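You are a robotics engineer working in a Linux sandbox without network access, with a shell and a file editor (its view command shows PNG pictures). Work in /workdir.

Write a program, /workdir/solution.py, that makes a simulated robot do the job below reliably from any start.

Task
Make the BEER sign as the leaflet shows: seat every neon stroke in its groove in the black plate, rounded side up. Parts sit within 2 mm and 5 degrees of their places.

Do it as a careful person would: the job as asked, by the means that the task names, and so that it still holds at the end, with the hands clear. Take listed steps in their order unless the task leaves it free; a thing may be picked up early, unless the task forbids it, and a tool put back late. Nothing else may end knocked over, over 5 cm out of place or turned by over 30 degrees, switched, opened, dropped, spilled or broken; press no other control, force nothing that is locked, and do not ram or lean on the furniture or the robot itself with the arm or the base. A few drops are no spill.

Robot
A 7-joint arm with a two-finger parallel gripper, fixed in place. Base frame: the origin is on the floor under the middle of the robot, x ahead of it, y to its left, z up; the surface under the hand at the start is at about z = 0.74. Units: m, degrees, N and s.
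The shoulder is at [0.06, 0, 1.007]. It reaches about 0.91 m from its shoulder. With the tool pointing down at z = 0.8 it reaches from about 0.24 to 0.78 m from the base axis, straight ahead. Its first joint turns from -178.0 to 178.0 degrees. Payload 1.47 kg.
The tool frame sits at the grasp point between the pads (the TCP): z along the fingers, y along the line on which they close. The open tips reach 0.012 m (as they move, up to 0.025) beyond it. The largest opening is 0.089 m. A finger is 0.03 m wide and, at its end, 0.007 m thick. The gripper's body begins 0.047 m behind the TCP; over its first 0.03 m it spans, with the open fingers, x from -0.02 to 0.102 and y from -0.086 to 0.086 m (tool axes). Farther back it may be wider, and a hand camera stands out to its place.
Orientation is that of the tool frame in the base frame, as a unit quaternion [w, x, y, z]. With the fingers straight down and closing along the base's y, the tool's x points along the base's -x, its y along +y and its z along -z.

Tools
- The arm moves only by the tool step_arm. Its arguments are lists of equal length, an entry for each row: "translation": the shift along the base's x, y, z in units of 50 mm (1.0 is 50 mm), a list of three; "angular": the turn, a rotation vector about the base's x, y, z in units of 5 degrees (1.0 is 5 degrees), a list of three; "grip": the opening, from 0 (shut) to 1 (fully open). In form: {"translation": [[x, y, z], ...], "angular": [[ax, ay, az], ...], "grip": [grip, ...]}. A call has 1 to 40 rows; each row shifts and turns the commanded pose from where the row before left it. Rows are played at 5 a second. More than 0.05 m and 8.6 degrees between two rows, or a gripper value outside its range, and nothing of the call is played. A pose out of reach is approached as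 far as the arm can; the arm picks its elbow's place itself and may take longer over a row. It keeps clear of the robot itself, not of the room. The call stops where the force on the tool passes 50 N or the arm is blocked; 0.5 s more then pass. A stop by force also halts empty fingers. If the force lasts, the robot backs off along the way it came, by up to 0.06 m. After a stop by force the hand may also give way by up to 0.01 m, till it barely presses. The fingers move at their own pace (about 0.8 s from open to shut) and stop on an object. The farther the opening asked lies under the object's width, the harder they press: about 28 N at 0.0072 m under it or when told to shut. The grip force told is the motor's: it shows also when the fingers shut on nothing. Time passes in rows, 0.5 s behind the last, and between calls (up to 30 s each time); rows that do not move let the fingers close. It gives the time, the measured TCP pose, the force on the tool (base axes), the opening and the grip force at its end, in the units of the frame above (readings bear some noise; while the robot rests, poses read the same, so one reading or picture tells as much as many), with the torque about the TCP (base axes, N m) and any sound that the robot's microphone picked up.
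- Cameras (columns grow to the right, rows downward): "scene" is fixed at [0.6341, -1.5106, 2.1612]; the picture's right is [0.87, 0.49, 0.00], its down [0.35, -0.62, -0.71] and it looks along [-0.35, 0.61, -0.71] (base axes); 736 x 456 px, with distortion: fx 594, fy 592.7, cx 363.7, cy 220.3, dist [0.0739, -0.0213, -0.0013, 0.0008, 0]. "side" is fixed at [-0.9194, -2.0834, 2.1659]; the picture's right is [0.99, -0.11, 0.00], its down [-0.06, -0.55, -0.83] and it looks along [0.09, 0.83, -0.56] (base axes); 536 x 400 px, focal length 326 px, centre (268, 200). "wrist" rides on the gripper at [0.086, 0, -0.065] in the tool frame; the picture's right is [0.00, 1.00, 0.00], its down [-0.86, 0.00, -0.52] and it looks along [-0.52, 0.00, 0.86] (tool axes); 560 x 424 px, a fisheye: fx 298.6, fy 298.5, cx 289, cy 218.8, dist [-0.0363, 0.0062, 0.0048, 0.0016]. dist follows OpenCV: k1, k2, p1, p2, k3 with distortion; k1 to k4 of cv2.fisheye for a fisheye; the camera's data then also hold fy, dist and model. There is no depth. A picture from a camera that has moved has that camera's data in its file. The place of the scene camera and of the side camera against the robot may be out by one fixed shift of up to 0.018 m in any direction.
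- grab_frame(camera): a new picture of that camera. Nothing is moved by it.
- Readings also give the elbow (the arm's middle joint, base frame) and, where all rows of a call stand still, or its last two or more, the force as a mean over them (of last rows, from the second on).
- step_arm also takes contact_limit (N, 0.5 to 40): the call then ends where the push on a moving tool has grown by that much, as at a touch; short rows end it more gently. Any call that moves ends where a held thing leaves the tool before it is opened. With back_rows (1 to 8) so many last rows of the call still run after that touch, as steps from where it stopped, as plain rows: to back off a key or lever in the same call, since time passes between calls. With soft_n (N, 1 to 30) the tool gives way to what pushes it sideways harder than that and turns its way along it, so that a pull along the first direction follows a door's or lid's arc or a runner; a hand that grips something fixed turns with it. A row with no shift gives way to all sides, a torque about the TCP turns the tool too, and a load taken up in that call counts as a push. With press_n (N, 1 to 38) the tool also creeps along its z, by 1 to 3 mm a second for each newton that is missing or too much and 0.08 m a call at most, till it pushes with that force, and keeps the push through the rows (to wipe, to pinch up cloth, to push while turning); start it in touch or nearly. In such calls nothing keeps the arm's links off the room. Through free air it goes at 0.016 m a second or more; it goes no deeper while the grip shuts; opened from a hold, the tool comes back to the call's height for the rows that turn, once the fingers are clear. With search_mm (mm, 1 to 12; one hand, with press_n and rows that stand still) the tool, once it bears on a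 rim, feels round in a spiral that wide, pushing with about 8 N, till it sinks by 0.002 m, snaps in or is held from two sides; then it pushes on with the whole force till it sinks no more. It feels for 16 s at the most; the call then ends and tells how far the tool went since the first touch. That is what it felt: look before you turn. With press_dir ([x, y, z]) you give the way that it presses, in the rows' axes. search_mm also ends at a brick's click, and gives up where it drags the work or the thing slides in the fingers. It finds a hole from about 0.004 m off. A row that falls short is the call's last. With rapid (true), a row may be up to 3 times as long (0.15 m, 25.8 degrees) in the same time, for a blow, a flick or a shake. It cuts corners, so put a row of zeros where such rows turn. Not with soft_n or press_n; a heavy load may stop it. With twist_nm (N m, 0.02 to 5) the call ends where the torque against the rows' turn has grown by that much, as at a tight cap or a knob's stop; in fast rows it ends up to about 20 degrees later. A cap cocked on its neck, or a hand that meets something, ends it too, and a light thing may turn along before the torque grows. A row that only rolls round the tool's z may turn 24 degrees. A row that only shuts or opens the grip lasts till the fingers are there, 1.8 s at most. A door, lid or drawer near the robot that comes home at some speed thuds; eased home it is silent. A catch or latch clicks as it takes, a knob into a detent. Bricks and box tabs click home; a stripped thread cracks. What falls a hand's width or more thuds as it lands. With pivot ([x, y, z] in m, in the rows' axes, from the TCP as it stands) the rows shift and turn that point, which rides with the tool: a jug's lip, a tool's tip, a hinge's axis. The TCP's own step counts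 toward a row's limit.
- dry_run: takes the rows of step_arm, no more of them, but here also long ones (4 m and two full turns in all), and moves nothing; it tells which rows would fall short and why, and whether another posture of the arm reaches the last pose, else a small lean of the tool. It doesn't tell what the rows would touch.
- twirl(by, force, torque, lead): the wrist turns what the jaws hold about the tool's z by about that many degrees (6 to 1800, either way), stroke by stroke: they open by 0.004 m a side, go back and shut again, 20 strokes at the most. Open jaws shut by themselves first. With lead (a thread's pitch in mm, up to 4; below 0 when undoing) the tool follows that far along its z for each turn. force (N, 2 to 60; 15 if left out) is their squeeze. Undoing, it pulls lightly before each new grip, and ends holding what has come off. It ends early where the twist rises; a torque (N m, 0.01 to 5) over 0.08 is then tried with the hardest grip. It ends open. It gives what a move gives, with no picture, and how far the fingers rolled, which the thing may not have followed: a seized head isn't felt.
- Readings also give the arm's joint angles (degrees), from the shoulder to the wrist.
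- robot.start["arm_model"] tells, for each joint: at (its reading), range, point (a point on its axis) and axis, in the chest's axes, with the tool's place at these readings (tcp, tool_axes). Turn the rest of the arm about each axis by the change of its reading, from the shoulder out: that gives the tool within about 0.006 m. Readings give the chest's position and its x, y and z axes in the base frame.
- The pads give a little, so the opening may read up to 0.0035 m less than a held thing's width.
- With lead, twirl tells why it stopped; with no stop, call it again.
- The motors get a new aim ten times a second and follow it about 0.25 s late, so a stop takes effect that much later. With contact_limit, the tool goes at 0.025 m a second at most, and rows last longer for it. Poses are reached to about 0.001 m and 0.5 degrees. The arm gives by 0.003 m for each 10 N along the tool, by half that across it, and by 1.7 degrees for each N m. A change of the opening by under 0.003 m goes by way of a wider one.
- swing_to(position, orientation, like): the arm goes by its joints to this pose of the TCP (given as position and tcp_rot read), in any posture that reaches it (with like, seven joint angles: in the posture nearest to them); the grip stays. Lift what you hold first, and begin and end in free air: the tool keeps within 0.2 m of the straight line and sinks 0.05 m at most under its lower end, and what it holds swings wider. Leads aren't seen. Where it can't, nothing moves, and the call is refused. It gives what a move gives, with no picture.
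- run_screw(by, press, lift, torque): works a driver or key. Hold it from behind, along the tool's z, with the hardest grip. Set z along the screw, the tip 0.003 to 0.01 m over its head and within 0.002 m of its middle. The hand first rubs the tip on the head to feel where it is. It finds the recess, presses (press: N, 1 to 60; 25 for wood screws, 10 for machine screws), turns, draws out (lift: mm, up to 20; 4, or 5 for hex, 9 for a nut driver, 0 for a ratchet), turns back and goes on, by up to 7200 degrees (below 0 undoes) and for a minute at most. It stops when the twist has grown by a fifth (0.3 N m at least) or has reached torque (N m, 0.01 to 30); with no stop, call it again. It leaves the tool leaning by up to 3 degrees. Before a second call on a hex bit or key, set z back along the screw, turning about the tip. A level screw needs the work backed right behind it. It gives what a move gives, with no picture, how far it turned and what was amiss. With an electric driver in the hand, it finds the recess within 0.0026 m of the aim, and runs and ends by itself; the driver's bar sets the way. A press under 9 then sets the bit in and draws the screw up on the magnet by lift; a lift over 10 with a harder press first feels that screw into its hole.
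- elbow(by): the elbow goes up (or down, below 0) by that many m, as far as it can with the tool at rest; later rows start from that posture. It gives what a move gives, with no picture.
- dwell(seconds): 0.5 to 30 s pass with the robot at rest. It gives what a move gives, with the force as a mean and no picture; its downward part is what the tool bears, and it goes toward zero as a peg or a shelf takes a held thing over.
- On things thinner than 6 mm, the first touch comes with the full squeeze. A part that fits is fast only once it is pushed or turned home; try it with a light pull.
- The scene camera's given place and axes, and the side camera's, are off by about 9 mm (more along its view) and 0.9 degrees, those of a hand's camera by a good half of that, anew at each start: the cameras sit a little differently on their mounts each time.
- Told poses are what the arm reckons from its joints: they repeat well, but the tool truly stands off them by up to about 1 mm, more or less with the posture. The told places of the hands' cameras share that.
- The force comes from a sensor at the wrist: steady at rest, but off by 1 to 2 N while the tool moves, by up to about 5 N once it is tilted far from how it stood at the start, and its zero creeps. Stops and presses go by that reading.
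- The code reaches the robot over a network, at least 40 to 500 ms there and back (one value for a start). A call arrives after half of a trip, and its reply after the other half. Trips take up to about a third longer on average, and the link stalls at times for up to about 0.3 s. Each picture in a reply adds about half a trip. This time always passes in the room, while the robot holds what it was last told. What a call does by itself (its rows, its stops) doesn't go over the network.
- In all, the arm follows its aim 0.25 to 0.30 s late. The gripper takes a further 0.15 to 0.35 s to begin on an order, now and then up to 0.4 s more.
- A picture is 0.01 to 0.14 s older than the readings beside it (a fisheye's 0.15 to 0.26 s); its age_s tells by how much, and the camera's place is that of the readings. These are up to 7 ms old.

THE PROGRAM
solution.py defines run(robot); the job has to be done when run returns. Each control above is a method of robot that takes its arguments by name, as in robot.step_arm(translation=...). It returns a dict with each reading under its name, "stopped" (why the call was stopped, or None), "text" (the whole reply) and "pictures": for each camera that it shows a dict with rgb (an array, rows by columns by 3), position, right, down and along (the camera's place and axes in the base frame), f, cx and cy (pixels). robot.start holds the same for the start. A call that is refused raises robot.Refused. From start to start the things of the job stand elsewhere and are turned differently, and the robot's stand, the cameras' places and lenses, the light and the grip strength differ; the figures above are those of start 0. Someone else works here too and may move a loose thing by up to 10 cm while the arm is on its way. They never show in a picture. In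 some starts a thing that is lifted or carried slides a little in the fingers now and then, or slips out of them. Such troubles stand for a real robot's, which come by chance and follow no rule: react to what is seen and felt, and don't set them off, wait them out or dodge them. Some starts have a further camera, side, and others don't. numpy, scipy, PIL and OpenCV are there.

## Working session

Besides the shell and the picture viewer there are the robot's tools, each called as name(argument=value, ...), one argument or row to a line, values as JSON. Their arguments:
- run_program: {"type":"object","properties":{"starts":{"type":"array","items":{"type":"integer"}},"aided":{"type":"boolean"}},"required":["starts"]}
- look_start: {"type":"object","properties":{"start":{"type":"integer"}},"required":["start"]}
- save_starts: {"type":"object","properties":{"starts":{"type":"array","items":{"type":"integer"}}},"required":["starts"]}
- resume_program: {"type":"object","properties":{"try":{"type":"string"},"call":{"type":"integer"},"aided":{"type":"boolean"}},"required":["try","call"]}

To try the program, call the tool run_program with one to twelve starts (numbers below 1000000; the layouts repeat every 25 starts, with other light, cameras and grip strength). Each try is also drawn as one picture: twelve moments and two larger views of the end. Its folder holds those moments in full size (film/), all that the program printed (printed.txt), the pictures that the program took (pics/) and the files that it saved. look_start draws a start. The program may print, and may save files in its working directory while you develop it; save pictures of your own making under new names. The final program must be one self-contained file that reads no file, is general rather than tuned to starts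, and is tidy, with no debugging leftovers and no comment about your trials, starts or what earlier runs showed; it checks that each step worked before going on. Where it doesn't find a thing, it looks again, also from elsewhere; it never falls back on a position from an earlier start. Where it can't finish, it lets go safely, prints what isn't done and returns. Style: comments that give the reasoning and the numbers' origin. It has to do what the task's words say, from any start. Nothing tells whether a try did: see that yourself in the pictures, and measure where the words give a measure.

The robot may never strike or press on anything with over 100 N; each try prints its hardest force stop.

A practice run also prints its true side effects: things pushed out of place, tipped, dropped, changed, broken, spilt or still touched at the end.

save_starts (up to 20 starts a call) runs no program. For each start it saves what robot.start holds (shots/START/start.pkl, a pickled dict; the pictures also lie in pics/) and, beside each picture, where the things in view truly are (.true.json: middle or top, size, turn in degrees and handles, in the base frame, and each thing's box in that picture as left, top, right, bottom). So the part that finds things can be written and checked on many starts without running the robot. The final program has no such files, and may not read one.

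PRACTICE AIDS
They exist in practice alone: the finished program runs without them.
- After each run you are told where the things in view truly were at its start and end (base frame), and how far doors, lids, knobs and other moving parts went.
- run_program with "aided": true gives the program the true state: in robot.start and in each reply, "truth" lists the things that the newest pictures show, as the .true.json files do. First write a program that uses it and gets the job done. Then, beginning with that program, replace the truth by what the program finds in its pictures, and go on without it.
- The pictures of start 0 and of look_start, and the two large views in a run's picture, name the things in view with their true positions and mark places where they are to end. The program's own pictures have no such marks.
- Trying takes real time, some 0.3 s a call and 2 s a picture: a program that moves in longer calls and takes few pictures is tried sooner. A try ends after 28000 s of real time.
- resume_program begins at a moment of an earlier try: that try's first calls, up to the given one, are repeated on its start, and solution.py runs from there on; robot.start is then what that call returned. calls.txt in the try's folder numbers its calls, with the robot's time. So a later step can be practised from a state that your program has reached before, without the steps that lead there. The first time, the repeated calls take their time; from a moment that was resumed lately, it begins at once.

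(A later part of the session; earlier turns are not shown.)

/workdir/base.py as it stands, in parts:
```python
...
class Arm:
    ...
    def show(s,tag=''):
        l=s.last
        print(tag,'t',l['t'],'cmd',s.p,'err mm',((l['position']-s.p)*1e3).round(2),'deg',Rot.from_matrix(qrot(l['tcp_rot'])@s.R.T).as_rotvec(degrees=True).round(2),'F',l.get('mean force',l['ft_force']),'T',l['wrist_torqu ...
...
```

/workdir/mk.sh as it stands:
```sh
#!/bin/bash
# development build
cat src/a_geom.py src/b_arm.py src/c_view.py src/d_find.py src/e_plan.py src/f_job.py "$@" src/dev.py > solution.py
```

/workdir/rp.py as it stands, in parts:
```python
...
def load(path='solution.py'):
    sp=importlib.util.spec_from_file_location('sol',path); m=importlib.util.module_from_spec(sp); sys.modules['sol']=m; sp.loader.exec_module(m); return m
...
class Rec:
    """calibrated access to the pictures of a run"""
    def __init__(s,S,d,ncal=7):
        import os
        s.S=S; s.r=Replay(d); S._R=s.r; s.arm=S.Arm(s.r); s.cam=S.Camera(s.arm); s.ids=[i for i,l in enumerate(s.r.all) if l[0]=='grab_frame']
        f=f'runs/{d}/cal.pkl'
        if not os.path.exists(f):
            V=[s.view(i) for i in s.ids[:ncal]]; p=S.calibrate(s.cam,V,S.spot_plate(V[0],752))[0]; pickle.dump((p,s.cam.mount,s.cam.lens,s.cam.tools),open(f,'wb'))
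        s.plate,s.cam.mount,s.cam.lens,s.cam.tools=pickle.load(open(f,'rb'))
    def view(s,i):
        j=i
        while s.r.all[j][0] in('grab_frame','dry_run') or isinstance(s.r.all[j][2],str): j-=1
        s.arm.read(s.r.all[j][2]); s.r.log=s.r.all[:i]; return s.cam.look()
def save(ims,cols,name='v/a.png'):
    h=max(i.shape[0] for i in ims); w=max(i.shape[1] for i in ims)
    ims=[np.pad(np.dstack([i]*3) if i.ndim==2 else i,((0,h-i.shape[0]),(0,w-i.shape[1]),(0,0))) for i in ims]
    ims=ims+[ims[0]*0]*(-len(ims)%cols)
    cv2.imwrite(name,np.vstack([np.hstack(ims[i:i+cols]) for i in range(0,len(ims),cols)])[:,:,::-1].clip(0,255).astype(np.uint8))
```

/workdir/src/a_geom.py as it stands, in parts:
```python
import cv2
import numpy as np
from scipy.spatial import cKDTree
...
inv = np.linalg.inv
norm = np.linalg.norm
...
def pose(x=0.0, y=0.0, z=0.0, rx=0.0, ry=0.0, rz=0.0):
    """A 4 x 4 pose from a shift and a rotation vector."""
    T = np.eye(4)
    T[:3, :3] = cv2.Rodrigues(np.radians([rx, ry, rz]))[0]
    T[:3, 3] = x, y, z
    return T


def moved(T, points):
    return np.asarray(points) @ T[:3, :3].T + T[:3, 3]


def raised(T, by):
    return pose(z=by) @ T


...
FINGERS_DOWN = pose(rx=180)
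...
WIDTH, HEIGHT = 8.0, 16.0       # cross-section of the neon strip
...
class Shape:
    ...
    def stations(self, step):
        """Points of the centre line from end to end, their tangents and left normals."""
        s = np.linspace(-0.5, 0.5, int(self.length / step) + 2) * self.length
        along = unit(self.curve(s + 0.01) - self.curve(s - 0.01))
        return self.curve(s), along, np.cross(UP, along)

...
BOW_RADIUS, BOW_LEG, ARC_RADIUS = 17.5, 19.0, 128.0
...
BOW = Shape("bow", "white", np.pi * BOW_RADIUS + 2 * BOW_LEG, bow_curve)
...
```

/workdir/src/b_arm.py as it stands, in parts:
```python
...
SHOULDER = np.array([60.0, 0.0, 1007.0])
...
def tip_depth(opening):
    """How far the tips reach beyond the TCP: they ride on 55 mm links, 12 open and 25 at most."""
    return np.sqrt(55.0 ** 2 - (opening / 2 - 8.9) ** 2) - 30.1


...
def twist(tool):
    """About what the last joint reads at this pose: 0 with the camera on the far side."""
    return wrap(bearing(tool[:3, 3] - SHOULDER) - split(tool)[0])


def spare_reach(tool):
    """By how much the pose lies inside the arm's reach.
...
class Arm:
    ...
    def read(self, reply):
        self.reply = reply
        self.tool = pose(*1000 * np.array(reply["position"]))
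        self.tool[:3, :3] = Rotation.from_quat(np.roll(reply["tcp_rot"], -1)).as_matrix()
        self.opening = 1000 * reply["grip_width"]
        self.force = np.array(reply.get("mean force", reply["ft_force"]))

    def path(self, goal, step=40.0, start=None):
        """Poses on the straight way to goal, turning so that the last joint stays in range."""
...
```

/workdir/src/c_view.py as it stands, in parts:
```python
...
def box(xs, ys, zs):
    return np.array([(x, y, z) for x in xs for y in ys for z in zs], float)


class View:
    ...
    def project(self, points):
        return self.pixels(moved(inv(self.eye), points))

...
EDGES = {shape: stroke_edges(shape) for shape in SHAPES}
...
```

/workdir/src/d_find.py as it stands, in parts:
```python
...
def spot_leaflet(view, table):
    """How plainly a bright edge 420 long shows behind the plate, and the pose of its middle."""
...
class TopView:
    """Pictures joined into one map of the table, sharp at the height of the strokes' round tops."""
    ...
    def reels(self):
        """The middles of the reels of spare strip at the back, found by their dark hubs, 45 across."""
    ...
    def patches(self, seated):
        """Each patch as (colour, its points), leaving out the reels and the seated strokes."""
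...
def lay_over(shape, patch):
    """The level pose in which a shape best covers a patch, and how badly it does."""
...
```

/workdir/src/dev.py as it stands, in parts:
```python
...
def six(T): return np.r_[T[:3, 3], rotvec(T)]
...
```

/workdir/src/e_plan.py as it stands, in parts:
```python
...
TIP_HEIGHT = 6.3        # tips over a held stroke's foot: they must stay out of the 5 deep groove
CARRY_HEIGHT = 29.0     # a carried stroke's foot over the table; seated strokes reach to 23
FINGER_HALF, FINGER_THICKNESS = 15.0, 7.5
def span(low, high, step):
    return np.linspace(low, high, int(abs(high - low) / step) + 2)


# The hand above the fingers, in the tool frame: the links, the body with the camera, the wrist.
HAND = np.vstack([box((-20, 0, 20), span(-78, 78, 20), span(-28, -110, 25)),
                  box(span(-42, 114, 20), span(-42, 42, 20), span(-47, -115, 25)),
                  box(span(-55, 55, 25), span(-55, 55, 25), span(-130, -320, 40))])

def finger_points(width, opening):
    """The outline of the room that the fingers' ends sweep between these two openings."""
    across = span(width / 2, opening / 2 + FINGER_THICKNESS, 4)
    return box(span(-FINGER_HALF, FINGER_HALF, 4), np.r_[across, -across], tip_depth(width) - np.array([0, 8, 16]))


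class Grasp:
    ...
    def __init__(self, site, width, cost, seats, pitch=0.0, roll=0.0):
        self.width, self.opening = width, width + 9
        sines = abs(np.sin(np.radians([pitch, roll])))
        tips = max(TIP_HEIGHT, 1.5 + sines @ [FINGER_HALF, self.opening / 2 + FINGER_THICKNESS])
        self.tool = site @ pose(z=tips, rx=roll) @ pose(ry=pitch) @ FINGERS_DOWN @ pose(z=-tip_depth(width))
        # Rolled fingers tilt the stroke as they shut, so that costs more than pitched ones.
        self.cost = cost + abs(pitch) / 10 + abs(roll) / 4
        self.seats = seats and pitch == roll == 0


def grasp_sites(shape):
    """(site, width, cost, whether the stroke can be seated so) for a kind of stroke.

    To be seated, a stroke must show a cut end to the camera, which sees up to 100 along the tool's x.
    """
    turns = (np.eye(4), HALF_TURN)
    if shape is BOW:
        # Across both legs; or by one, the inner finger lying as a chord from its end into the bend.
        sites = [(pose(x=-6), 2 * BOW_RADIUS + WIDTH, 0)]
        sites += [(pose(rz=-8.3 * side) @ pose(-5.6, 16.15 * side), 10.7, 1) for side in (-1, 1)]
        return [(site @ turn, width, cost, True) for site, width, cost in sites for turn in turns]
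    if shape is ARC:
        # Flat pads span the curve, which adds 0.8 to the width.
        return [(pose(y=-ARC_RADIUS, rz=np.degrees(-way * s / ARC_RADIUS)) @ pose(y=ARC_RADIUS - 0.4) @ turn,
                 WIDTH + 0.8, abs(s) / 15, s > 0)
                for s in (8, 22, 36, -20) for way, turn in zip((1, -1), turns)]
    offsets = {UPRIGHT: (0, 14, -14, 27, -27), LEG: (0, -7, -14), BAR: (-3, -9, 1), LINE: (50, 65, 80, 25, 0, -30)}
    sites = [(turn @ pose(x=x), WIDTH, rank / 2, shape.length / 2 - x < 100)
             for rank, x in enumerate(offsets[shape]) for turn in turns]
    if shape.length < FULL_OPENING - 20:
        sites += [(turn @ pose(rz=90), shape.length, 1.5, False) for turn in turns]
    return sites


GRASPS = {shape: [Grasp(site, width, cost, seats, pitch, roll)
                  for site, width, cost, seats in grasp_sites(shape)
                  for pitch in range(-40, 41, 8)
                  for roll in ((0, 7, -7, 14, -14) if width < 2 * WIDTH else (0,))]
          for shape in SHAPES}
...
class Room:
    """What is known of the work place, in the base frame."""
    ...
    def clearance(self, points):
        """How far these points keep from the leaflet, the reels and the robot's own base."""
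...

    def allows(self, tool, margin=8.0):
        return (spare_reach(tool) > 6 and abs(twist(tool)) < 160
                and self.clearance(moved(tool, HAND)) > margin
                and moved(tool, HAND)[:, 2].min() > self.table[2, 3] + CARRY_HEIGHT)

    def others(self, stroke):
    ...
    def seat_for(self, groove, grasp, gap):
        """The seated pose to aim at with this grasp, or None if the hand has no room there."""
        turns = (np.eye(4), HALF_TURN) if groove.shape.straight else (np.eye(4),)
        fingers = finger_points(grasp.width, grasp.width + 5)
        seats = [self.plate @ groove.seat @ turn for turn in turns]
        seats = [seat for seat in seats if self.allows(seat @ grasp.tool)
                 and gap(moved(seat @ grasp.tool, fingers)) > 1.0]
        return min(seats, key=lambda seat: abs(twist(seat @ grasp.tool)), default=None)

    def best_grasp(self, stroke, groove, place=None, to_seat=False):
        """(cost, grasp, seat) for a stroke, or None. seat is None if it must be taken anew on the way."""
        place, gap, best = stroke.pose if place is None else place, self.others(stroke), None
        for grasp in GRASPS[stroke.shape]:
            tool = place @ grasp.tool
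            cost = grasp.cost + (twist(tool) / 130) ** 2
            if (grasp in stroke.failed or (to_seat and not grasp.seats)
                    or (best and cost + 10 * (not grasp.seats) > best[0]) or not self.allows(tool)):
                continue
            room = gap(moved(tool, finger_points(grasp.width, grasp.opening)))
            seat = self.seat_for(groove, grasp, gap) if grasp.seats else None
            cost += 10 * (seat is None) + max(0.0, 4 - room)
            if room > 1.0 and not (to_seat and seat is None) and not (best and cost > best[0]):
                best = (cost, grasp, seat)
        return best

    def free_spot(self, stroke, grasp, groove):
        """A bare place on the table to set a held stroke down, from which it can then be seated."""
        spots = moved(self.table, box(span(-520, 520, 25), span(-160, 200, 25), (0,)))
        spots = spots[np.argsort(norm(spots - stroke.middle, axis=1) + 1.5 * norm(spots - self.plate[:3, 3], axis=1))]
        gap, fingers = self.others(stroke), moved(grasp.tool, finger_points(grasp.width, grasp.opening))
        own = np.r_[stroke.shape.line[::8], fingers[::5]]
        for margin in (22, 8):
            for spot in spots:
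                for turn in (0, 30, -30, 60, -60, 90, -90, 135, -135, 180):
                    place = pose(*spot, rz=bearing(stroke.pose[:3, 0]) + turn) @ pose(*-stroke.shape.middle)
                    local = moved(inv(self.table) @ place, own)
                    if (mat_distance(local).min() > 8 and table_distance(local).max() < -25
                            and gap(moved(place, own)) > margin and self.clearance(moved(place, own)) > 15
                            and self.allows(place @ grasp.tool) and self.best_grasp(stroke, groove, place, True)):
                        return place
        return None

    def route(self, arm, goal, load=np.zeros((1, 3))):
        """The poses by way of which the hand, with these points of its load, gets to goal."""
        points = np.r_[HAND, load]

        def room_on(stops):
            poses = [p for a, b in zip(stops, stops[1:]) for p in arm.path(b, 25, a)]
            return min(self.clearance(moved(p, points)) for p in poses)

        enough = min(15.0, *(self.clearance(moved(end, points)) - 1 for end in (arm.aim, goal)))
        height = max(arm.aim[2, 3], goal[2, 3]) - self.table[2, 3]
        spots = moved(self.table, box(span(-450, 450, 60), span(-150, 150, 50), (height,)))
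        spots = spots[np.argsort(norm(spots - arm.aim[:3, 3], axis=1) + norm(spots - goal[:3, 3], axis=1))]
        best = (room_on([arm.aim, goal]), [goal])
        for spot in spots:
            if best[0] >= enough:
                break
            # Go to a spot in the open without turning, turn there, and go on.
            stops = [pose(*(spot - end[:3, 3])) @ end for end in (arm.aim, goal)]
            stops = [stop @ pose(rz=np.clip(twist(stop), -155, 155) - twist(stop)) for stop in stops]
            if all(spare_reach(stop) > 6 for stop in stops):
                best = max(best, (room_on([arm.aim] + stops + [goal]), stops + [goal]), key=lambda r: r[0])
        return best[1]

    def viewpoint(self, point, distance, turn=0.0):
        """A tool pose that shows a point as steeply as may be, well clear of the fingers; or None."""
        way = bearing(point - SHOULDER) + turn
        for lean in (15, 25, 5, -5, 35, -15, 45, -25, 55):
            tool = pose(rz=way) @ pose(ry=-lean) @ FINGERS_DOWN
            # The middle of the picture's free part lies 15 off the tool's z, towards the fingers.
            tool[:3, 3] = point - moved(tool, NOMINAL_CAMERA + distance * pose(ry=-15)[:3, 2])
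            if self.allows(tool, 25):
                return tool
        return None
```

```bash
cd /workdir && python3 - <<'EOF'
s=open('src/e_plan.py').read()
a=s.index("        self.width, self.opening = width"); b=s.index("def grasp_sites")
s=s[:a]+'''        self.width, self.opening = width, width + 9
        self.seats = seats and pitch == roll == 0
        sines = abs(np.sin(np.radians([pitch, roll])))
        tips = TIP_HEIGHT if self.seats else 2.5 + sines @ [FINGER_HALF, self.opening / 2 + FINGER_THICKNESS]
        # Pitched fingers hold with their lower corners, so those go to the site.
        self.tool = (site @ pose(np.clip(-pitch / 3.5, -8, 8), 0, tips, rx=roll) @ pose(ry=pitch)
                     @ FINGERS_DOWN @ pose(z=-tip_depth(width)))
        # Rolled fingers tilt the stroke as they shut, so that costs more than pitched ones.
        self.cost = cost + abs(pitch) / 10 + abs(roll) / 4


'''+s[b:]
s=s.replace('''        sites = [(pose(x=-6), 2 * BOW_RADIUS + WIDTH, 0)]
        sites += [(pose(rz=-8.3 * side) @ pose(-5.6, 16.15 * side), 10.7, 1) for side in (-1, 1)]
        return [(site @ turn, width, cost, True) for site, width, cost in sites for turn in turns]
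''','''        # Just to fetch it: between the bend and the end of a leg.
        sites = [(pose(x=-6), 2 * BOW_RADIUS + WIDTH, 0, True)]
        for side in (-1, 1):
            sites += [(pose(rz=-8.3 * side) @ pose(-5.6, 16.15 * side), 10.7, 1, True),
                      (pose(rz=41.5 * side), 50.2, 2, False), (pose(1.25, 7 * side, rz=90), 40.5, 3, False)]
        return [(site @ turn, *rest) for site, *rest in sites for turn in turns]
''')
s=s.replace('''                  for roll in ((0, 7, -7, 14, -14) if width < 2 * WIDTH else (0,))]''','''                  for roll in ((0, 7, -7, 14, -14) if width < 10 else (0,))
                  if shape is not BOW or width > 20 or abs(pitch) < 20]''')
open('src/e_plan.py','w').write(s)
EOF
./mk.sh; python3 t7.py | grep -v '^[0-9]'; python3 - <<'EOF'
import sys; sys.path.insert(0,'/workdir')
from rp import *
S=load(); globals().update({k:v for k,v in vars(S).items() if not k.startswith('__')})
site=pose(rz=-8.3)@pose(-5.6,16.15)
c,a,l=BOW.stations(0.2)
for o in (4,-4):
    p=moved(inv(site),c+o*l); p=p[(abs(p[:,0])<15)&(p[:,1]>-14)]
    print(o,p[p[:,1].argmin()],p[p[:,1].argmax()],p[0],p[-1])
print(moved(site,[[-15,-5.35,0],[15,-5.35,0],[-15,-17.35,0],[15,-17.35,0],[-15,5.35,0]]))
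EOF
```

```text
   0.0 0.4 0.4 0.5 0.1 1.2 2.5 0.4 0.0 0.0 0.0 0.1v 0.2 0.2 0.0 1.3 0.6 2.7 1.5
   0.2 0.3 0.3 13.7(r721 w8 lean14 [-248.  152.]) 11.6(r730 w43 lean16 [-250.  105.]) 11.6(r767 w43 lean16 [171. 198.]) 13.2(r800 w43 lean32 [-250.   57.]) 13.9(r794 w50 lean24 [297. -40.]) 0.0 0.0 0.1 0.2 0.3 0.5 0.0 0.0 0.6 0.6 2.6
   0.0 0.2 0.2 0.3 0.1 11.6(r747 w43 lean16 [-201.   80.]) 13.3(r814 w43 lean32 [245. 104.]) 1.0 0.0 0.0 0.1 0.1 0.3 14.8(r799 w38 lean32 [248. 152.]) 0.0 0.5 0.7 12.1(r751 w8 lean8 [210.  16.]) 2.0
   0.0 0.1 0.2 0.3 0.0 1.3 12.2(r734 w10 lean7 [-201.   55.]) 0.3 0.0 0.2 0.4 0.4 1.0v 12.8(r671 w38 lean8 [248. 200.]) 0.0 0.8 0.6 2.6 2.3
   0.1 0.2 0.2 12.2(r734 w8 lean7 [-173.  200.]) 0.1 1.4 15.2(r810 w50 lean32 [-270.   57.]) 0.9 0.0 0.0 0.1 0.3 0.4 0.5 0.0 0.0 0.7 0.9 1.6
   0.1 0.2 0.2 0.3 12.0(r748 w10 lean7 [274. 174.]) 12.4(r807 w43 lean24 [-245.   80.]) NONE 0.0 0.0 0.2 0.4 0.4 0.6 10.9(r742 w8 lean8 [248.  32.]) 0.0 0.0 0.6 0.9 1.7
4 [14.99 -6.45  0.  ] [ 5.65 -2.65  0.  ] [14.99 -6.45  0.  ] [-14.95  -5.51   0.  ]
-4 [-14.92   2.58   0.  ] [5.67 5.35 0.  ] [14.93  3.22  0.  ] [-14.92   2.58   0.  ]
[[-18.83  13.66   0.  ]
 [ 10.86   9.33   0.  ]
 [-20.56   1.79   0.  ]
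 [  9.13  -2.54   0.  ]
 [-17.28  24.25   0.  ]]
```

```bash
cd /workdir && python3 - <<'EOF'
from rp import *
S=load(); globals().update({k:v for k,v in vars(S).items() if not k.startswith('__')})
for off in (0,20,40):
  print([max(r for r in range(600,950) if spare_reach(pose(60+r,0,750,rz=off)@pose(ry=-l)@FINGERS_DOWN@pose(z=-24))>6) for l in range(0,57,8)])
R=Rec(S,'007_start7'); room=Room(R.plate)
V=[R.view(i) for i in R.ids[7:]]; room.leaflet=spot_leaflet(V[0],room.table)[1]; print(six(inv(room.table)@room.leaflet))
tv=TopView(V,room.table,room.leaflet); room.reels=tv.reels(); print(moved(inv(room.table),room.reels))
for col,p in tv.patches([]):
    pl,m=lay_over(BOW,p)
    if m<0.9:
        pl=raised(pl,room.table[2,3]); print(six(inv(room.table)@pl),norm((pl[:3,3]-SHOULDER)[:2]))
        if norm((pl[:3,3]-SHOULDER)[:2])>815:
          for g in GRASPS[BOW]:
            t=pl@g.tool
            if spare_reach(t)>0: print('  ',g.width,g.cost,round(spare_reach(t)),round(twist(t)),round(room.clearance(moved(t,HAND))),round(moved(t,HAND)[:,2].min()-740))
EOF
```

```text
[718, 755, 790, 821, 847, 867, 881, 887]
[718, 753, 786, 814, 839, 859, 873, 882]
[718, 747, 772, 796, 815, 831, 843, 851]
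[ -5.24 199.17   0.    -0.     0.07   5.5 ]
[[-442.7   361.     12.  ]
 [ 434.95  367.75   12.  ]]
[-393.76  172.34    0.42    0.07    0.05  125.09] 804.6671480082197
[269.06 189.38  -0.33   0.08   0.04 140.09] 747.2038012881846
[-275.42  249.93    0.28    0.04    0.06   90.09] 822.0366170741268
   43.0 4.0 40 22 -15 39
   43.0 3.2 20 21 -21 43
   43.0 3.2 20 -159 -21 10
   43.0 4.0 40 -158 -15 -7
   50.2 6.0 34 -20 -42 38
   50.2 5.2 15 -20 -38 43
   50.2 5.2 15 160 -38 9
   50.2 6.0 34 160 -42 -8
```

```bash
cd /workdir && python3 - <<'EOF'
s=open('src/e_plan.py').read()
a=s.index("# The hand above the fingers"); b=s.index("def finger_points")
s=s[:a]+'''@lru_cache
def hand_points(opening):
    """The hand above the fingers, in the tool frame: the links, the body with the camera, the wrist."""
    links = [box((-18, 0, 18), span(-half, half, 18), heights) for half, heights in (
        (opening / 2 + 22, (-18,)), (opening / 2 + 42, (-34,)), (opening / 4.4 + 66, (-52, -72, -95)))]
    return np.vstack(links + [box(span(-40, 114, 20), span(-42, 42, 20), span(-47, -115, 25)),
                              box(span(-55, 55, 25), span(-55, 55, 25), span(-130, -320, 40))])


'''+s[b:]
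s=s.replace('''    def allows(self, tool, margin=8.0):
        return (spare_reach(tool) > 6 and abs(twist(tool)) < 160
                and self.clearance(moved(tool, HAND)) > margin
                and moved(tool, HAND)[:, 2].min() > self.table[2, 3] + CARRY_HEIGHT)
''','''    def allows(self, tool, opening=0.0, margin=6.0):
        if spare_reach(tool) < 6 or abs(twist(tool)) > 160:
            return False
        hand = moved(tool, hand_points(opening))
        return self.clearance(hand) > margin and hand[:, 2].min() > self.table[2, 3] + CARRY_HEIGHT
''')
s=s.replace("self.allows(seat @ grasp.tool)","self.allows(seat @ grasp.tool, grasp.opening)").replace("or not self.allows(tool)):","\n                    or not self.allows(tool, grasp.opening)):").replace("self.allows(place @ grasp.tool) and","self.allows(place @ grasp.tool, grasp.opening)\n                            and")
s=s.replace("np.r_[HAND, load]","np.r_[hand_points(60.0), load]").replace("self.allows(tool, 25)","self.allows(tool, margin=25)")
s=s.replace("(pose(rz=41.5 * side), 50.2, 2, False),","(pose(-12, BOW_RADIUS * side), WIDTH, 1, False),\n                      (pose(rz=41.5 * side), 50.2, 2, False),")
s=s.replace('''
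                  if shape is not BOW or width > 20 or abs(pitch) < 20]''','''
                  if pitch == 0 or not 10 < width < 20]''')
open('src/e_plan.py','w').write(s)
s=open('src/a_geom.py').read()
s=s.replace("import cv2\n","from functools import lru_cache\n\nimport cv2\n",1)
open('src/a_geom.py','w').write(s)
EOF
./mk.sh; python3 t7.py | grep -v '^[0-9]' | tail -2
```

```text
   0.1 0.2 0.2 12.2(r734 w8 lean7 [-173.  200.]) 0.1 1.4 15.2(r810 w50 lean32 [-270.   57.]) 0.9 0.0 0.0 0.1 0.3 0.4 0.5 0.0 0.0 0.7 0.9 2.2
   0.1 0.2 0.2 0.3 12.1(r748 w8 lean8 [274. 174.]) 12.4(r807 w43 lean24 [-245.   80.]) 15.0(r824 w8 lean40 [-248.  149.]) 0.0 0.0 0.2 0.4 0.4 0.6 10.9(r742 w8 lean8 [248.  32.]) 0.0 0.0 0.6 0.9 1.9
```

run_program(
  starts=[0,4],
  aided=true,
)

```text
start 0: the program ran to its end; ended at 716 s after 415 calls; force stops 0; side effects: none; picture: runs/008_start0/film.png
truly, at the start (base frame, m): white neon upright middle [0.329, 0.124, 0.748], turned -169.0 degrees; white neon upright middle [0.504, 0.185, 0.748], turned -83.0 degrees; white neon upright middle [0.3, 0.212, 0.748], turned 88.0 degrees; white neon upright middle [0.452, 0.156, 0.748], turned -110.0 degrees; white neon bow middle [0.645, 0.167, 0.748], turned 147.0 degrees; white neon bow middle [0.631, 0.244, 0.748], turned 7.0 degrees; white neon bow middle [0.707, -0.307, 0.748], turned -164.0 degrees; short white neon bar middle [0.433, -0.445, 0.748], turned 106.0 degrees; short white neon bar middle [0.601, -0.422, 0.748], turned -44.0 degrees; short white neon bar middle [0.387, -0.423, 0.748], turned 136.0 degrees; short white neon bar middle [0.495, -0.314, 0.748], turned -65.0 degrees; short white neon bar middle [0.317, -0.339, 0.748], turned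 41.0 degrees; short white neon bar middle [0.296, -0.396, 0.748], turned 2.0 degrees; white neon leg middle [0.673, -0.393, 0.748], turned -179.0 degrees; long blue neon line middle [0.503, 0.075, 0.748], turned 0.0 degrees; long blue neon line middle [0.5, -0.36, 0.748], turned 0.0 degrees
truly, at the end (base frame, m): white neon upright middle [0.46, 0.014, 0.755], turned -180.0 degrees; white neon upright middle [0.461, -0.208, 0.755], turned 180.0 degrees; white neon upright middle [0.461, -0.059, 0.755], turned 0.0 degrees; white neon upright middle [0.461, -0.133, 0.755], turned 180.0 degrees; white neon bow middle [0.484, -0.235, 0.755], turned -90.0 degrees; white neon bow middle [0.483, -0.013, 0.755], turned -90.0 degrees; white neon bow middle [0.437, -0.013, 0.755], turned -89.0 degrees; short white neon bar middle [0.422, -0.087, 0.756], turned 90.0 degrees; short white neon bar middle [0.501, -0.086, 0.755], turned -90.0 degrees; short white neon bar middle [0.463, -0.086, 0.756], turned 90.0 degrees; short white neon bar middle [0.501, -0.16, 0.755], turned -90.0 degrees; short white neon bar middle [0.419, -0.16, 0.755], turned 91.0 degrees; short white neon bar middle [0.46, -0.16, 0.755], turned -90.0 degrees; white neon leg middle [0.436, -0.238, 0.757], turned -146.0 degrees; long blue neon line middle [0.529, -0.119, 0.755], turned -90.0 degrees; long blue neon line middle [0.391, -0.118, 0.757], turned -90.0 degrees

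start 4: the program ran to its end; ended at 1038 s after 572 calls; force stops 0; side effects: none; picture: runs/008_start4/film.png
truly, at the start (base frame, m): white neon upright middle [0.446, 0.255, 0.748], turned -93.0 degrees; white neon upright middle [0.529, 0.251, 0.748], turned -79.0 degrees; white neon upright middle [0.76, 0.179, 0.748], turned -102.0 degrees; white neon upright middle [0.669, 0.285, 0.748], turned 99.0 degrees; white neon bow middle [0.681, 0.509, 0.748], turned -115.0 degrees; white neon bow middle [0.729, 0.303, 0.748], turned -166.0 degrees; white neon bow middle [0.778, -0.271, 0.748], turned -44.0 degrees; short white neon bar middle [0.591, -0.331, 0.748], turned 29.0 degrees; short white neon bar middle [0.432, -0.463, 0.748], turned -71.0 degrees; short white neon bar middle [0.419, -0.313, 0.748], turned -114.0 degrees; short white neon bar middle [0.639, -0.223, 0.748], turned 169.0 degrees; short white neon bar middle [0.579, -0.296, 0.748], turned -179.0 degrees; short white neon bar middle [0.65, -0.347, 0.748], turned -123.0 degrees; white neon leg middle [0.642, -0.542, 0.748], turned 52.0 degrees; long blue neon line middle [0.575, 0.185, 0.748], turned 0.0 degrees; long blue neon line middle [0.58, -0.252, 0.748], turned 1.0 degrees
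truly, at the end (base frame, m): white neon upright middle [0.554, 0.114, 0.755], turned -179.0 degrees; white neon upright middle [0.556, 0.04, 0.755], turned -179.0 degrees; white neon upright middle [0.557, -0.035, 0.755], turned -179.0 degrees; white neon upright middle [0.557, 0.053, 0.756], turned 0.0 degrees; white neon bow middle [0.582, -0.135, 0.755], turned -89.0 degrees; white neon bow middle [0.577, 0.086, 0.755], turned -89.0 degrees; white neon bow middle [0.527, 0.084, 0.76], turned -91.0 degrees; short white neon bar middle [0.598, -0.061, 0.755], turned -89.0 degrees; short white neon bar middle [0.561, 0.013, 0.756], turned 92.0 degrees; short white neon bar middle [0.557, -0.062, 0.755], turned -89.0 degrees; short white neon bar middle [0.596, 0.014, 0.755], turned -89.0 degrees; short white neon bar middle [0.514, 0.013, 0.755], turned -89.0 degrees; short white neon bar middle [0.516, -0.062, 0.755], turned 91.0 degrees; white neon leg middle [0.534, -0.139, 0.755], turned -145.0 degrees; long blue neon line middle [0.625, -0.021, 0.757], turned -89.0 degrees; long blue neon line middle [0.487, -0.022, 0.755], turned -89.0 degrees
```

```bash
cd /workdir; grep -v '^$' runs/008_start0/printed.txt | cut -c1-230 | head -24; ls runs/008_start0; grep -v '^$' runs/008_start0/printed.txt | wc
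```

```text
[16] cal [ 460.82 -118.23  751.66   -0.04   -0.03  -89.9 ] 0.88 [-0.12  2.18 -6.69 -0.05  0.38 -0.12] [-0.19  0.62  0.87  0.02]
[18] felt 0.47 [ 0.7 -0.1  0.8]
[21] felt 0.45 [ 0.5 -0.2  0.6]
[24] leaflet 38.13 [-69.12 243.57   0.     0.01   0.05   2.  ]
[ WARN:0@100.771] global loadsave.cpp:1063 imwrite_ Unsupported depth image for selected encoder is fallbacked to CV_8U.
[44] survey 10 missing [] [('arc', 14.8)]
[44] upright of the B cost 0.01 at [-243. -131.] lean [-0. -0.] twist 14
[46]  look [-0.5  -0.16  0.28 -0.22] 1.0 1.0
[49]  grip 8.1 8.0 [ 0.11  0.28 -0.69 -0.13  0.11 -0.21]
[52]  hand [ 0.88 -1.17  0.17 -0.72] 0.82 0.92 plate [ 0.    0.06  0.38  0.05 -0.36] 0.78
[54]  push [ 0.11 -0.34  6.94  0.11 -0.1   6.8 ] [-0.2  -0.54 -0.06 -0.2  -0.31 -0.2 ] proud -0.13 [ 0.2 -0.4  1.6]
[62]  press [-0.29 -0.3 ]
[62] upright of the first E cost 0.13 at [-332. -160.] lean [-0. -0.] twist -47
[64]  look [-0.62 -0.58 -0.13 -0.15] 0.97 0.73
[67]  grip 8.1 8.0 [-0.38 -0.02  0.01 -0.   -0.16  0.18]
[70]  hand [-1.24  1.46 -0.19 -0.76] 0.82 0.92 plate [-0.14 -0.04 -0.12  0.03 -0.34] 0.84
[72]  push [ 0.08 -0.56  6.51  0.08 -0.44  6.85] [ 0.36 -0.04 -0.09  0.36  0.07 -0.11] proud -0.11 [-0.5 -0.2  1.3]
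[80]  press [-0.26 -0.15]
[80] upright of the second E cost 0.14 at [-276.   -8.] lean [-0. -0.] twist -49
[82]  look [-0.58  0.24 -0.47 -0.17] 0.99 0.91
[85]  grip 8.1 8.0 [-0.25  0.26  0.31 -0.19 -0.13 -0.2 ]
[88]  hand [-1.44  1.13  0.19 -0.75] 0.84 0.92 plate [-0.26 -0.11  0.39 -0.   -0.3 ] 0.89
[90]  push [0.41 0.75 7.36 0.41 0.58 7.82] [ 0.29  0.17 -0.35  0.29 -0.01 -0.26] proud -0.3 [-0.5 -0.3  1.7]
[98]  press [-0.41 -0.31]
calls.txt
film
film.png
notes.pkl
pics
printed.txt
rec.pkl
solution.py
top45.png
    146    1931   10658
```

```bash
cd /workdir && grep -v '^$' runs/008_start0/printed.txt | tail -n +31 | grep -v ' grip' | sed 's/  */ /g' | cut -c1-150; mkdir -p v; python3 - <<'EOF'
import re
s=open('rp.py').read()
a=s.index("        f=f'runs/{d}/cal.pkl'"); b=s.index("    def view(s,i)")
s=s[:a]+'''        s.notes=pickle.load(open(f'runs/{d}/notes.pkl','rb')) if os.path.exists(f'runs/{d}/notes.pkl') else [(0,'cal',pickle.load(open(f'runs/{d}/cal.pkl','rb')))]
        s.plate,s.cam.mount,s.cam.lens,s.cam.tools=[n[2] for n in s.notes if n[1]=='cal'][-1]
    def drawn(s,i,zoom=1,crop=None):
        S=s.S; v=s.view(i); im=cv2.resize(np.asarray(v.picture['rgb']),None,fx=zoom,fy=zoom,interpolation=cv2.INTER_CUBIC)
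        for j,k,x in s.notes:
            if j==i and k in('fit','plate'):
                m,T=(S.plate_edges,x) if k=='plate' else (S.EDGES[[h for h in S.SHAPES if h.name==x[0]][0]],x[1])
                q=v.project(S.moved(T,m((S.inv(T)@v.eye)[:3,3])[0]))
                for a,b in ((q+.5)*zoom-.5).round().astype(int): cv2.circle(im,(a,b),int(zoom>2),(255,0,0) if k=='fit' else (0,255,0),-1)
        if crop: im=im[int(crop[1]*zoom):int(crop[3]*zoom),int(crop[0]*zoom):int(crop[2]*zoom)].copy()
        cv2.putText(im,str(i),(5,15),0,.5,(255,255,0)); return im
'''+s[b:]
open('rp.py','w').write(s)
open('show.py','w').write('''from rp import *
# show.py run cols zoom crop|- ids...
S=load(); R=Rec(S,sys.argv[1]); crop=None if sys.argv[4]=='-' else eval(sys.argv[4])
save([R.drawn(R.ids[int(i)] if int(i)<0 else int(i),float(sys.argv[3]),crop) for i in sys.argv[5:]],int(sys.argv[2]))
''')
EOF
```

```text
[116] upper bow of the B cost 0.02 at [-363. 173.] lean [-0. -0.] twist 18
[118] look [-1.04 0.53 2.22 -0.07] 0.93 0.89
[124] hand [ 0.13 1.63 0.47 -0.42] 0.84 0.56 plate [ 0.01 0.43 0.27 0.02 -0.25] 0.96
[126] push [0.5 0.19 7.16 0.48 0.19 7.13] [ 1.3 0.15 -0.32 1.33 0.15 -0.3 ] proud -0.3 [ 0.3 -0.6 1.1]
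[134] press [-0.31 -0.41]
[134] lower bow of the B cost 2.04 at [188. 245.] lean [0. 0.] twist 133
[136] look [-0.44 -0.34 0.81 -0.12] 0.79 1.0
[142] hand [ 1.13 2.29 2.16 -0.46] 0.74 0.0 plate [ 0.06 0.24 0.12 -0.03 -0.26] 0.98
[144] push [-0.78 0.46 7.04 -0.77 0.46 7.01] [ 0.94 0.45 -0.29 0.95 0.45 -0.32] proud -0.33 [ 0.1 -0.4 0.8]
[152] press [-0.42 -0.31]
[152] bow of the R cost 1.07 at [-286. 184.] lean [ 0. -0.] twist -135
[154] look [-0.81 -0.64 -2.86 -0.15] 0.84 1.0
[160] hand [ 0.48 1.37 -0.12 -0.48] 0.88 1.0 plate [-0.14 -0.14 0.17 0. -0.28] 0.96
[162] push [-0.39 0.07 7.17 -0.26 0.07 7.09] [ 0.82 0.92 -0.53 1.05 0.92 -0.36] proud -0.44 [ 0.3 -0.6 1.1]
[170] press [-0.39 -0.48]
[170] leg of the R cost 1.07 at [274. 213.] lean [-0. -0.] twist -34
[172] look [ 1.01 0.07 0.15 -0.22] 1.0 1.0
[178] hand [ 0.55 -1.12 0.25 -0.51] 0.89 0.67 plate [ 0.08 0.56 -0.26 -0.13 -0.33] 0.88
[180] push [ 0.23 -0.02 6.63 0.23 0.06 6.52] [ 0.37 -0.01 4.13 0.37 0.08 4.02] proud 4.05 [-0.1 0.2 1.2]
[182] hand [ 0.02 -0.32 -1.42 -0.64] 0.79 0.6 plate [-0.25 0.02 0.1 0. -0.26] 0.87
[184] push [-0.55 0.22 6.68 -0.55 0.09 6.9 ] [-0.64 0.45 4.81 -0.64 0.22 4.72] proud 4.75 [-0.2 -0.2 0.7]
[186] hand [-0.03 -0. -0.26 -0.66] 0.77 0.62 plate [-0.15 -0.14 0.16 -0.01 -0.27] 0.89
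[188] push [ 0.21 -0.08 6.68 0.21 -0.02 6.56] [-0.11 0.5 4.78 -0.12 0.57 4.65] proud 4.67 [-0.1 0.1 1. ]
[190] hand [-0.06 0.03 0.31 -0.51] 0.81 0.92 plate [-0.23 0.02 -0.2 -0.04 -0.3 ] 0.88
[192] push [ 1.23 -0.1 6.55 1.23 -0.16 7. ] [ 0.71 0.01 4.15 0.71 -0.05 4.6 ] proud 4.49 [-0.4 0.4 1.5]
[194] hand [ 0.02 0.1 0.04 -0.64] 0.81 0.6 plate [-0.39 -0.15 0.04 0. -0.28] 0.86
[196] push [-0.74 0.54 6.45 -0.74 0.48 6.14] [-0.63 0.24 5.05 -0.63 0.18 4.61] proud 4.71 [-0.3 0.5 1.1]
[197] NOT SEATED
[202] press [3.5]
[202] top bar of the first E cost 0.0 at [303. 140.] lean [-0. 0.] twist 5
[204] look [-0.14 -0.51 -0.14 -0.25] 0.97 0.85
[210] hand [-0.6 -0.74 -0.13 -0.07] 0.92 0.89 plate [-0.27 -0.05 0.28 0.02 -0.25] 0.93
[212] push [-0.25 0.49 6.71 -0.25 0.56 6.58] [-1.16 -0.07 -0.09 -1.16 -0.06 -0.22] proud -0.17 [ 0.4 -0.4 1.2]
[217] press [-0.17]
[217] middle bar of the first E cost 0.0 at [303. -73.] lean [-0. 0.] twist -7
[219] look [ 0.42 -0.07 0.69 -0.29] 0.98 0.92
[225] hand [-0.79 -2.08 -0.42 -0.18] 0.58 0.53 plate [-0.48 0.07 0.19 0. -0.25] 0.94
[227] push [-0.3 -0.04 6.93 -0.3 -0.09 6.93] [ 0. -0.34 4.63 0. -0.39 4.63] proud 4.63 [0. 0.3 1.3]
[229] hand [ 0.06 -0.18 -1.53 0.14] 0.56 0.4 plate [-0.32 0.17 0.02 0.01 -0.22] 0.9
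[231] push [-0.04 0.17 6.9 -0.04 0.13 6.88] [-0.41 0.03 4.8 -0.41 -0.01 4.95] proud 4.89 [-0.2 -0.4 0.7]
[233] hand [-0.01 -0.66 -1.1 0.02] 0.57 0.61 plate [-0.28 -0.02 0.34 -0.01 -0.23] 0.9
[235] push [0.22 0.74 7.11 0.22 0.68 7.21] [0.02 0.39 4.62 0.02 0.27 4.71] proud 4.68 [0.1 0. 0.6]
[237] hand [-0. 0.47 0.04 -0.02] 0.61 0.4 plate [-0.34 0.12 0.16 0.01 -0.23] 0.9
[239] push [ 0.66 -0.49 6.38 0.66 -0.21 6.22] [ 0.37 -0.18 4.98 0.37 -0.17 4.98] proud 4.98 [ 0.1 -0.2 0.6]
[241] hand [ 0.05 -0.5 -0.94 -0.32] 0.67 0.74 plate [-0. 0.18 0.15 -0. -0.22] 0.9
[243] push [0.05 0.41 7.12 0.05 0.34 7.06] [-0.45 -0.39 4.72 -0.45 -0.46 4.66] proud 4.69 [-0.6 0.1 0.8]
[244] NOT SEATED
[249] press [-2.87]
[249] bottom bar of the first E cost 0.04 at [325. -27.] lean [-0. 0.] twist 25
[251] look [ 0.82 0.27 0.81 -0.16] 0.92 0.62
[257] hand [-1.65 -1.7 0.31 -0.36] 0.86 0.86 plate [-0.08 0.18 -0.05 -0.02 -0.25] 0.9
[259] push [-0.25 -0.49 6.91 -0.25 -0.38 7.13] [-0.95 -0.49 3.21 -0.95 -0.49 2.94] proud 3.04 [-0.7 -0.6 0.4]
[261] hand [ 0.01 -0.54 -1.93 -0.24] 0.67 0.4 plate [-0.14 0.06 0.02 -0.02 -0.25] 0.96
[263] push [0.25 0.77 7.15 0.25 0.61 7.37] [-0.5 -0.35 3.38 -0.5 -0.56 3.55] proud 3.48 [ 0.8 -2.6 0.7]
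[265] hand [-0.06 -0.88 -2.87 -0.25] 0.6 0.67 plate [-0.24 0.09 0.13 -0.03 -0.23] 0.97
[267] push [0.75 0.48 6.69 0.75 0.75 6.54] [ 0.45 -0.62 4.49 0.45 -0.35 4.34] proud 4.39 [-0.3 0.1 0.7]
[269] hand [ 0.07 0.04 -1.14 -0.24] 0.6 0.71 plate [-0.39 0.09 0.22 -0.01 -0.24] 0.97
[271] push [-0.15 0.88 6.91 -0.15 0.7 7.18] [-0.05 0.68 4.31 -0.05 0.5 4.58] proud 4.49 [ 0.1 -0.1 1.2]
[273] hand [ 0.04 0.05 0.4 -0.28] 0.64 0.76 plate [-0.08 0.11 -0.03 -0.02 -0.23] 0.97
[275] push [0.23 0.82 6.6 0.23 0.91 6.55] [ 0.59 -0.82 4.63 0.59 -0.73 4.54] proud 4.57 [ 0.7 -0.2 0.2]
[276] NOT SEATED
[281] press [-2.58]
[281] top bar of the second E cost 0.05 at [195. 35.] lean [-0. 0.] twist 29
[283] look [ 0.62 0.22 0.42 -0.39] 1.0 1.0
[289] hand [-0.58 -1.06 1.05 -0.26] 0.83 0.74 plate [ 0.03 -0.06 0.25 0.03 -0.27] 0.94
[291] push [-0.6 0.47 7.35 -0.6 0.62 7.2 ] [-0.47 -0.21 -0.54 -0.47 -0.17 -0.53] proud -0.54 [-0.5 -0.2 1.3]
[296] press [-0.23]
[296] middle bar of the second E cost 0.23 at [ 277. -166.] lean [-0. -0.] twist -62
[298] look [-1.09 -0.93 0.1 -0.25] 1.0 1.0
[304] hand [ 1.08 -0.56 -0.1 -0.14] 0.48 0.43 plate [-0.14 -0. 0.18 0. -0.27] 0.94
[306] push [0.25 0.66 7.01 0.25 0.69 6.84] [-0.49 -0.37 -0.47 -0.49 -0.33 -0.32] proud -0.38 [ 0.3 -0.7 1.4]
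[311] press [-0.33]
[311] bottom bar of the second E cost 0.45 at [ 220. -143.] lean [0. 0.] twist 87
[313] look [-0.32 -0.15 0.14 -0.23] 0.97 0.85
[319] hand [ 1.36 0.97 -0.61 -0.04] 0.85 0.67 plate [-0.19 0.1 0.22 -0.04 -0.25] 0.94
[321] push [0.87 0.1 7.18 0.87 0.28 7.21] [ 0.72 0.38 -0.04 0.72 0.46 0.04] proud -0.01 [ 0.1 -1.2 1.6]
[326] press [-0.34]
[326] upper blue line cost 0.0 at [-194. 46.] lean [-0. -0.] twist 9
[328] look [ 2.74 -0.19 0.06 -0.23] 1.0 1.0
[334] hand [ 0.56 0.17 0.33 -0.73] 0.76 1.0 plate [ 0.15 -0.02 0.34 0.03 -0.29] 0.77
[336] push [-0.2 -0.27 6.8 -0.2 0.48 6.85] [-0.88 -0.4 -0.16 -0.89 0.35 -0.89] proud -0.39 [-0.4 -0.7 1.1]
[344] press [-0.49 0.01]
[344] lower blue line cost 0.08 at [240. 40.] lean [-0. 0.] twist -36
[346] look [ 0.49 0.08 0.09 -0.21] 1.0 1.0
[352] hand [ 0.15 -0.24 0.19 -0.49] 0.8 1.0 plate [-0.15 -0.07 0.09 0.06 -0.26] 0.91
[354] push [-0.04 0.31 7.7 -0.04 0.83 6.79] [0.48 0.32 0.81 0.47 0.05 2.67] proud 1.41 [ 0.3 -1. 0.8]
[362] press [0.09 4.59]
[362] upper orange arc cost 0.63 at [-399. -0.] lean [-0. 0.] twist 41
[364] look [ 0.62 -0.02 -0.65 0.87] 0.88 0.86
[370] hand [-0.71 0.67 -0.31 -0.97] 0.78 1.0 plate [-0.54 0.12 0.09 -0. 0.09] 0.88
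[372] push [-0.61 0.62 7.48 -0.61 0.02 6.54] [-0.72 0.88 5.49 -0.73 0.83 3.72] proud 4.47 [ 0.1 -0.2 0.6]
[374] hand [ 0.15 0.6 -0.39 -1.03] 0.8 1.0 plate [ 0.13 -0.12 -0. 0.12 -0.06] 0.7
[376] push [-0.45 0.21 6.68 -0.45 0.06 7.11] [0.29 0.42 0.18 0.28 1.36 0.61] proud 0.22 [ 0.5 -0.2 0.6]
[384] press [ 5.08 -0.16]
[384] lower orange arc cost 14.52 at [474. 49.] lean [-11. -8.] twist 91
[386] look [ 3.1 0.39 -0.96 0.66] 0.74 1.0
[395] lower orange arc cost 0.69 at [223. 8.] lean [-0. -0.] twist -52
[397] look [ 0.15 -1.8 0.63 0.87] 0.99 1.0
[403] hand [ 1.47 -1.65 -0.73 -0.88] 0.85 1.0 plate [-0.32 -0.01 0. -0. 0. ] 0.88
[405] push [0.2 0.25 6.9 0.2 0.01 5.8 ] [-0.7 0.21 0.53 -0.71 -1.13 -0.28] proud 0.15 [ 0.6 -0.5 0.5]
[413] press [-0.38 -0.04]
```

```bash
cd /workdir && python3 show.py 008_start0 3 4 220,130,360,280 178 182 225 257 265 304
```

```text
(no output)
```

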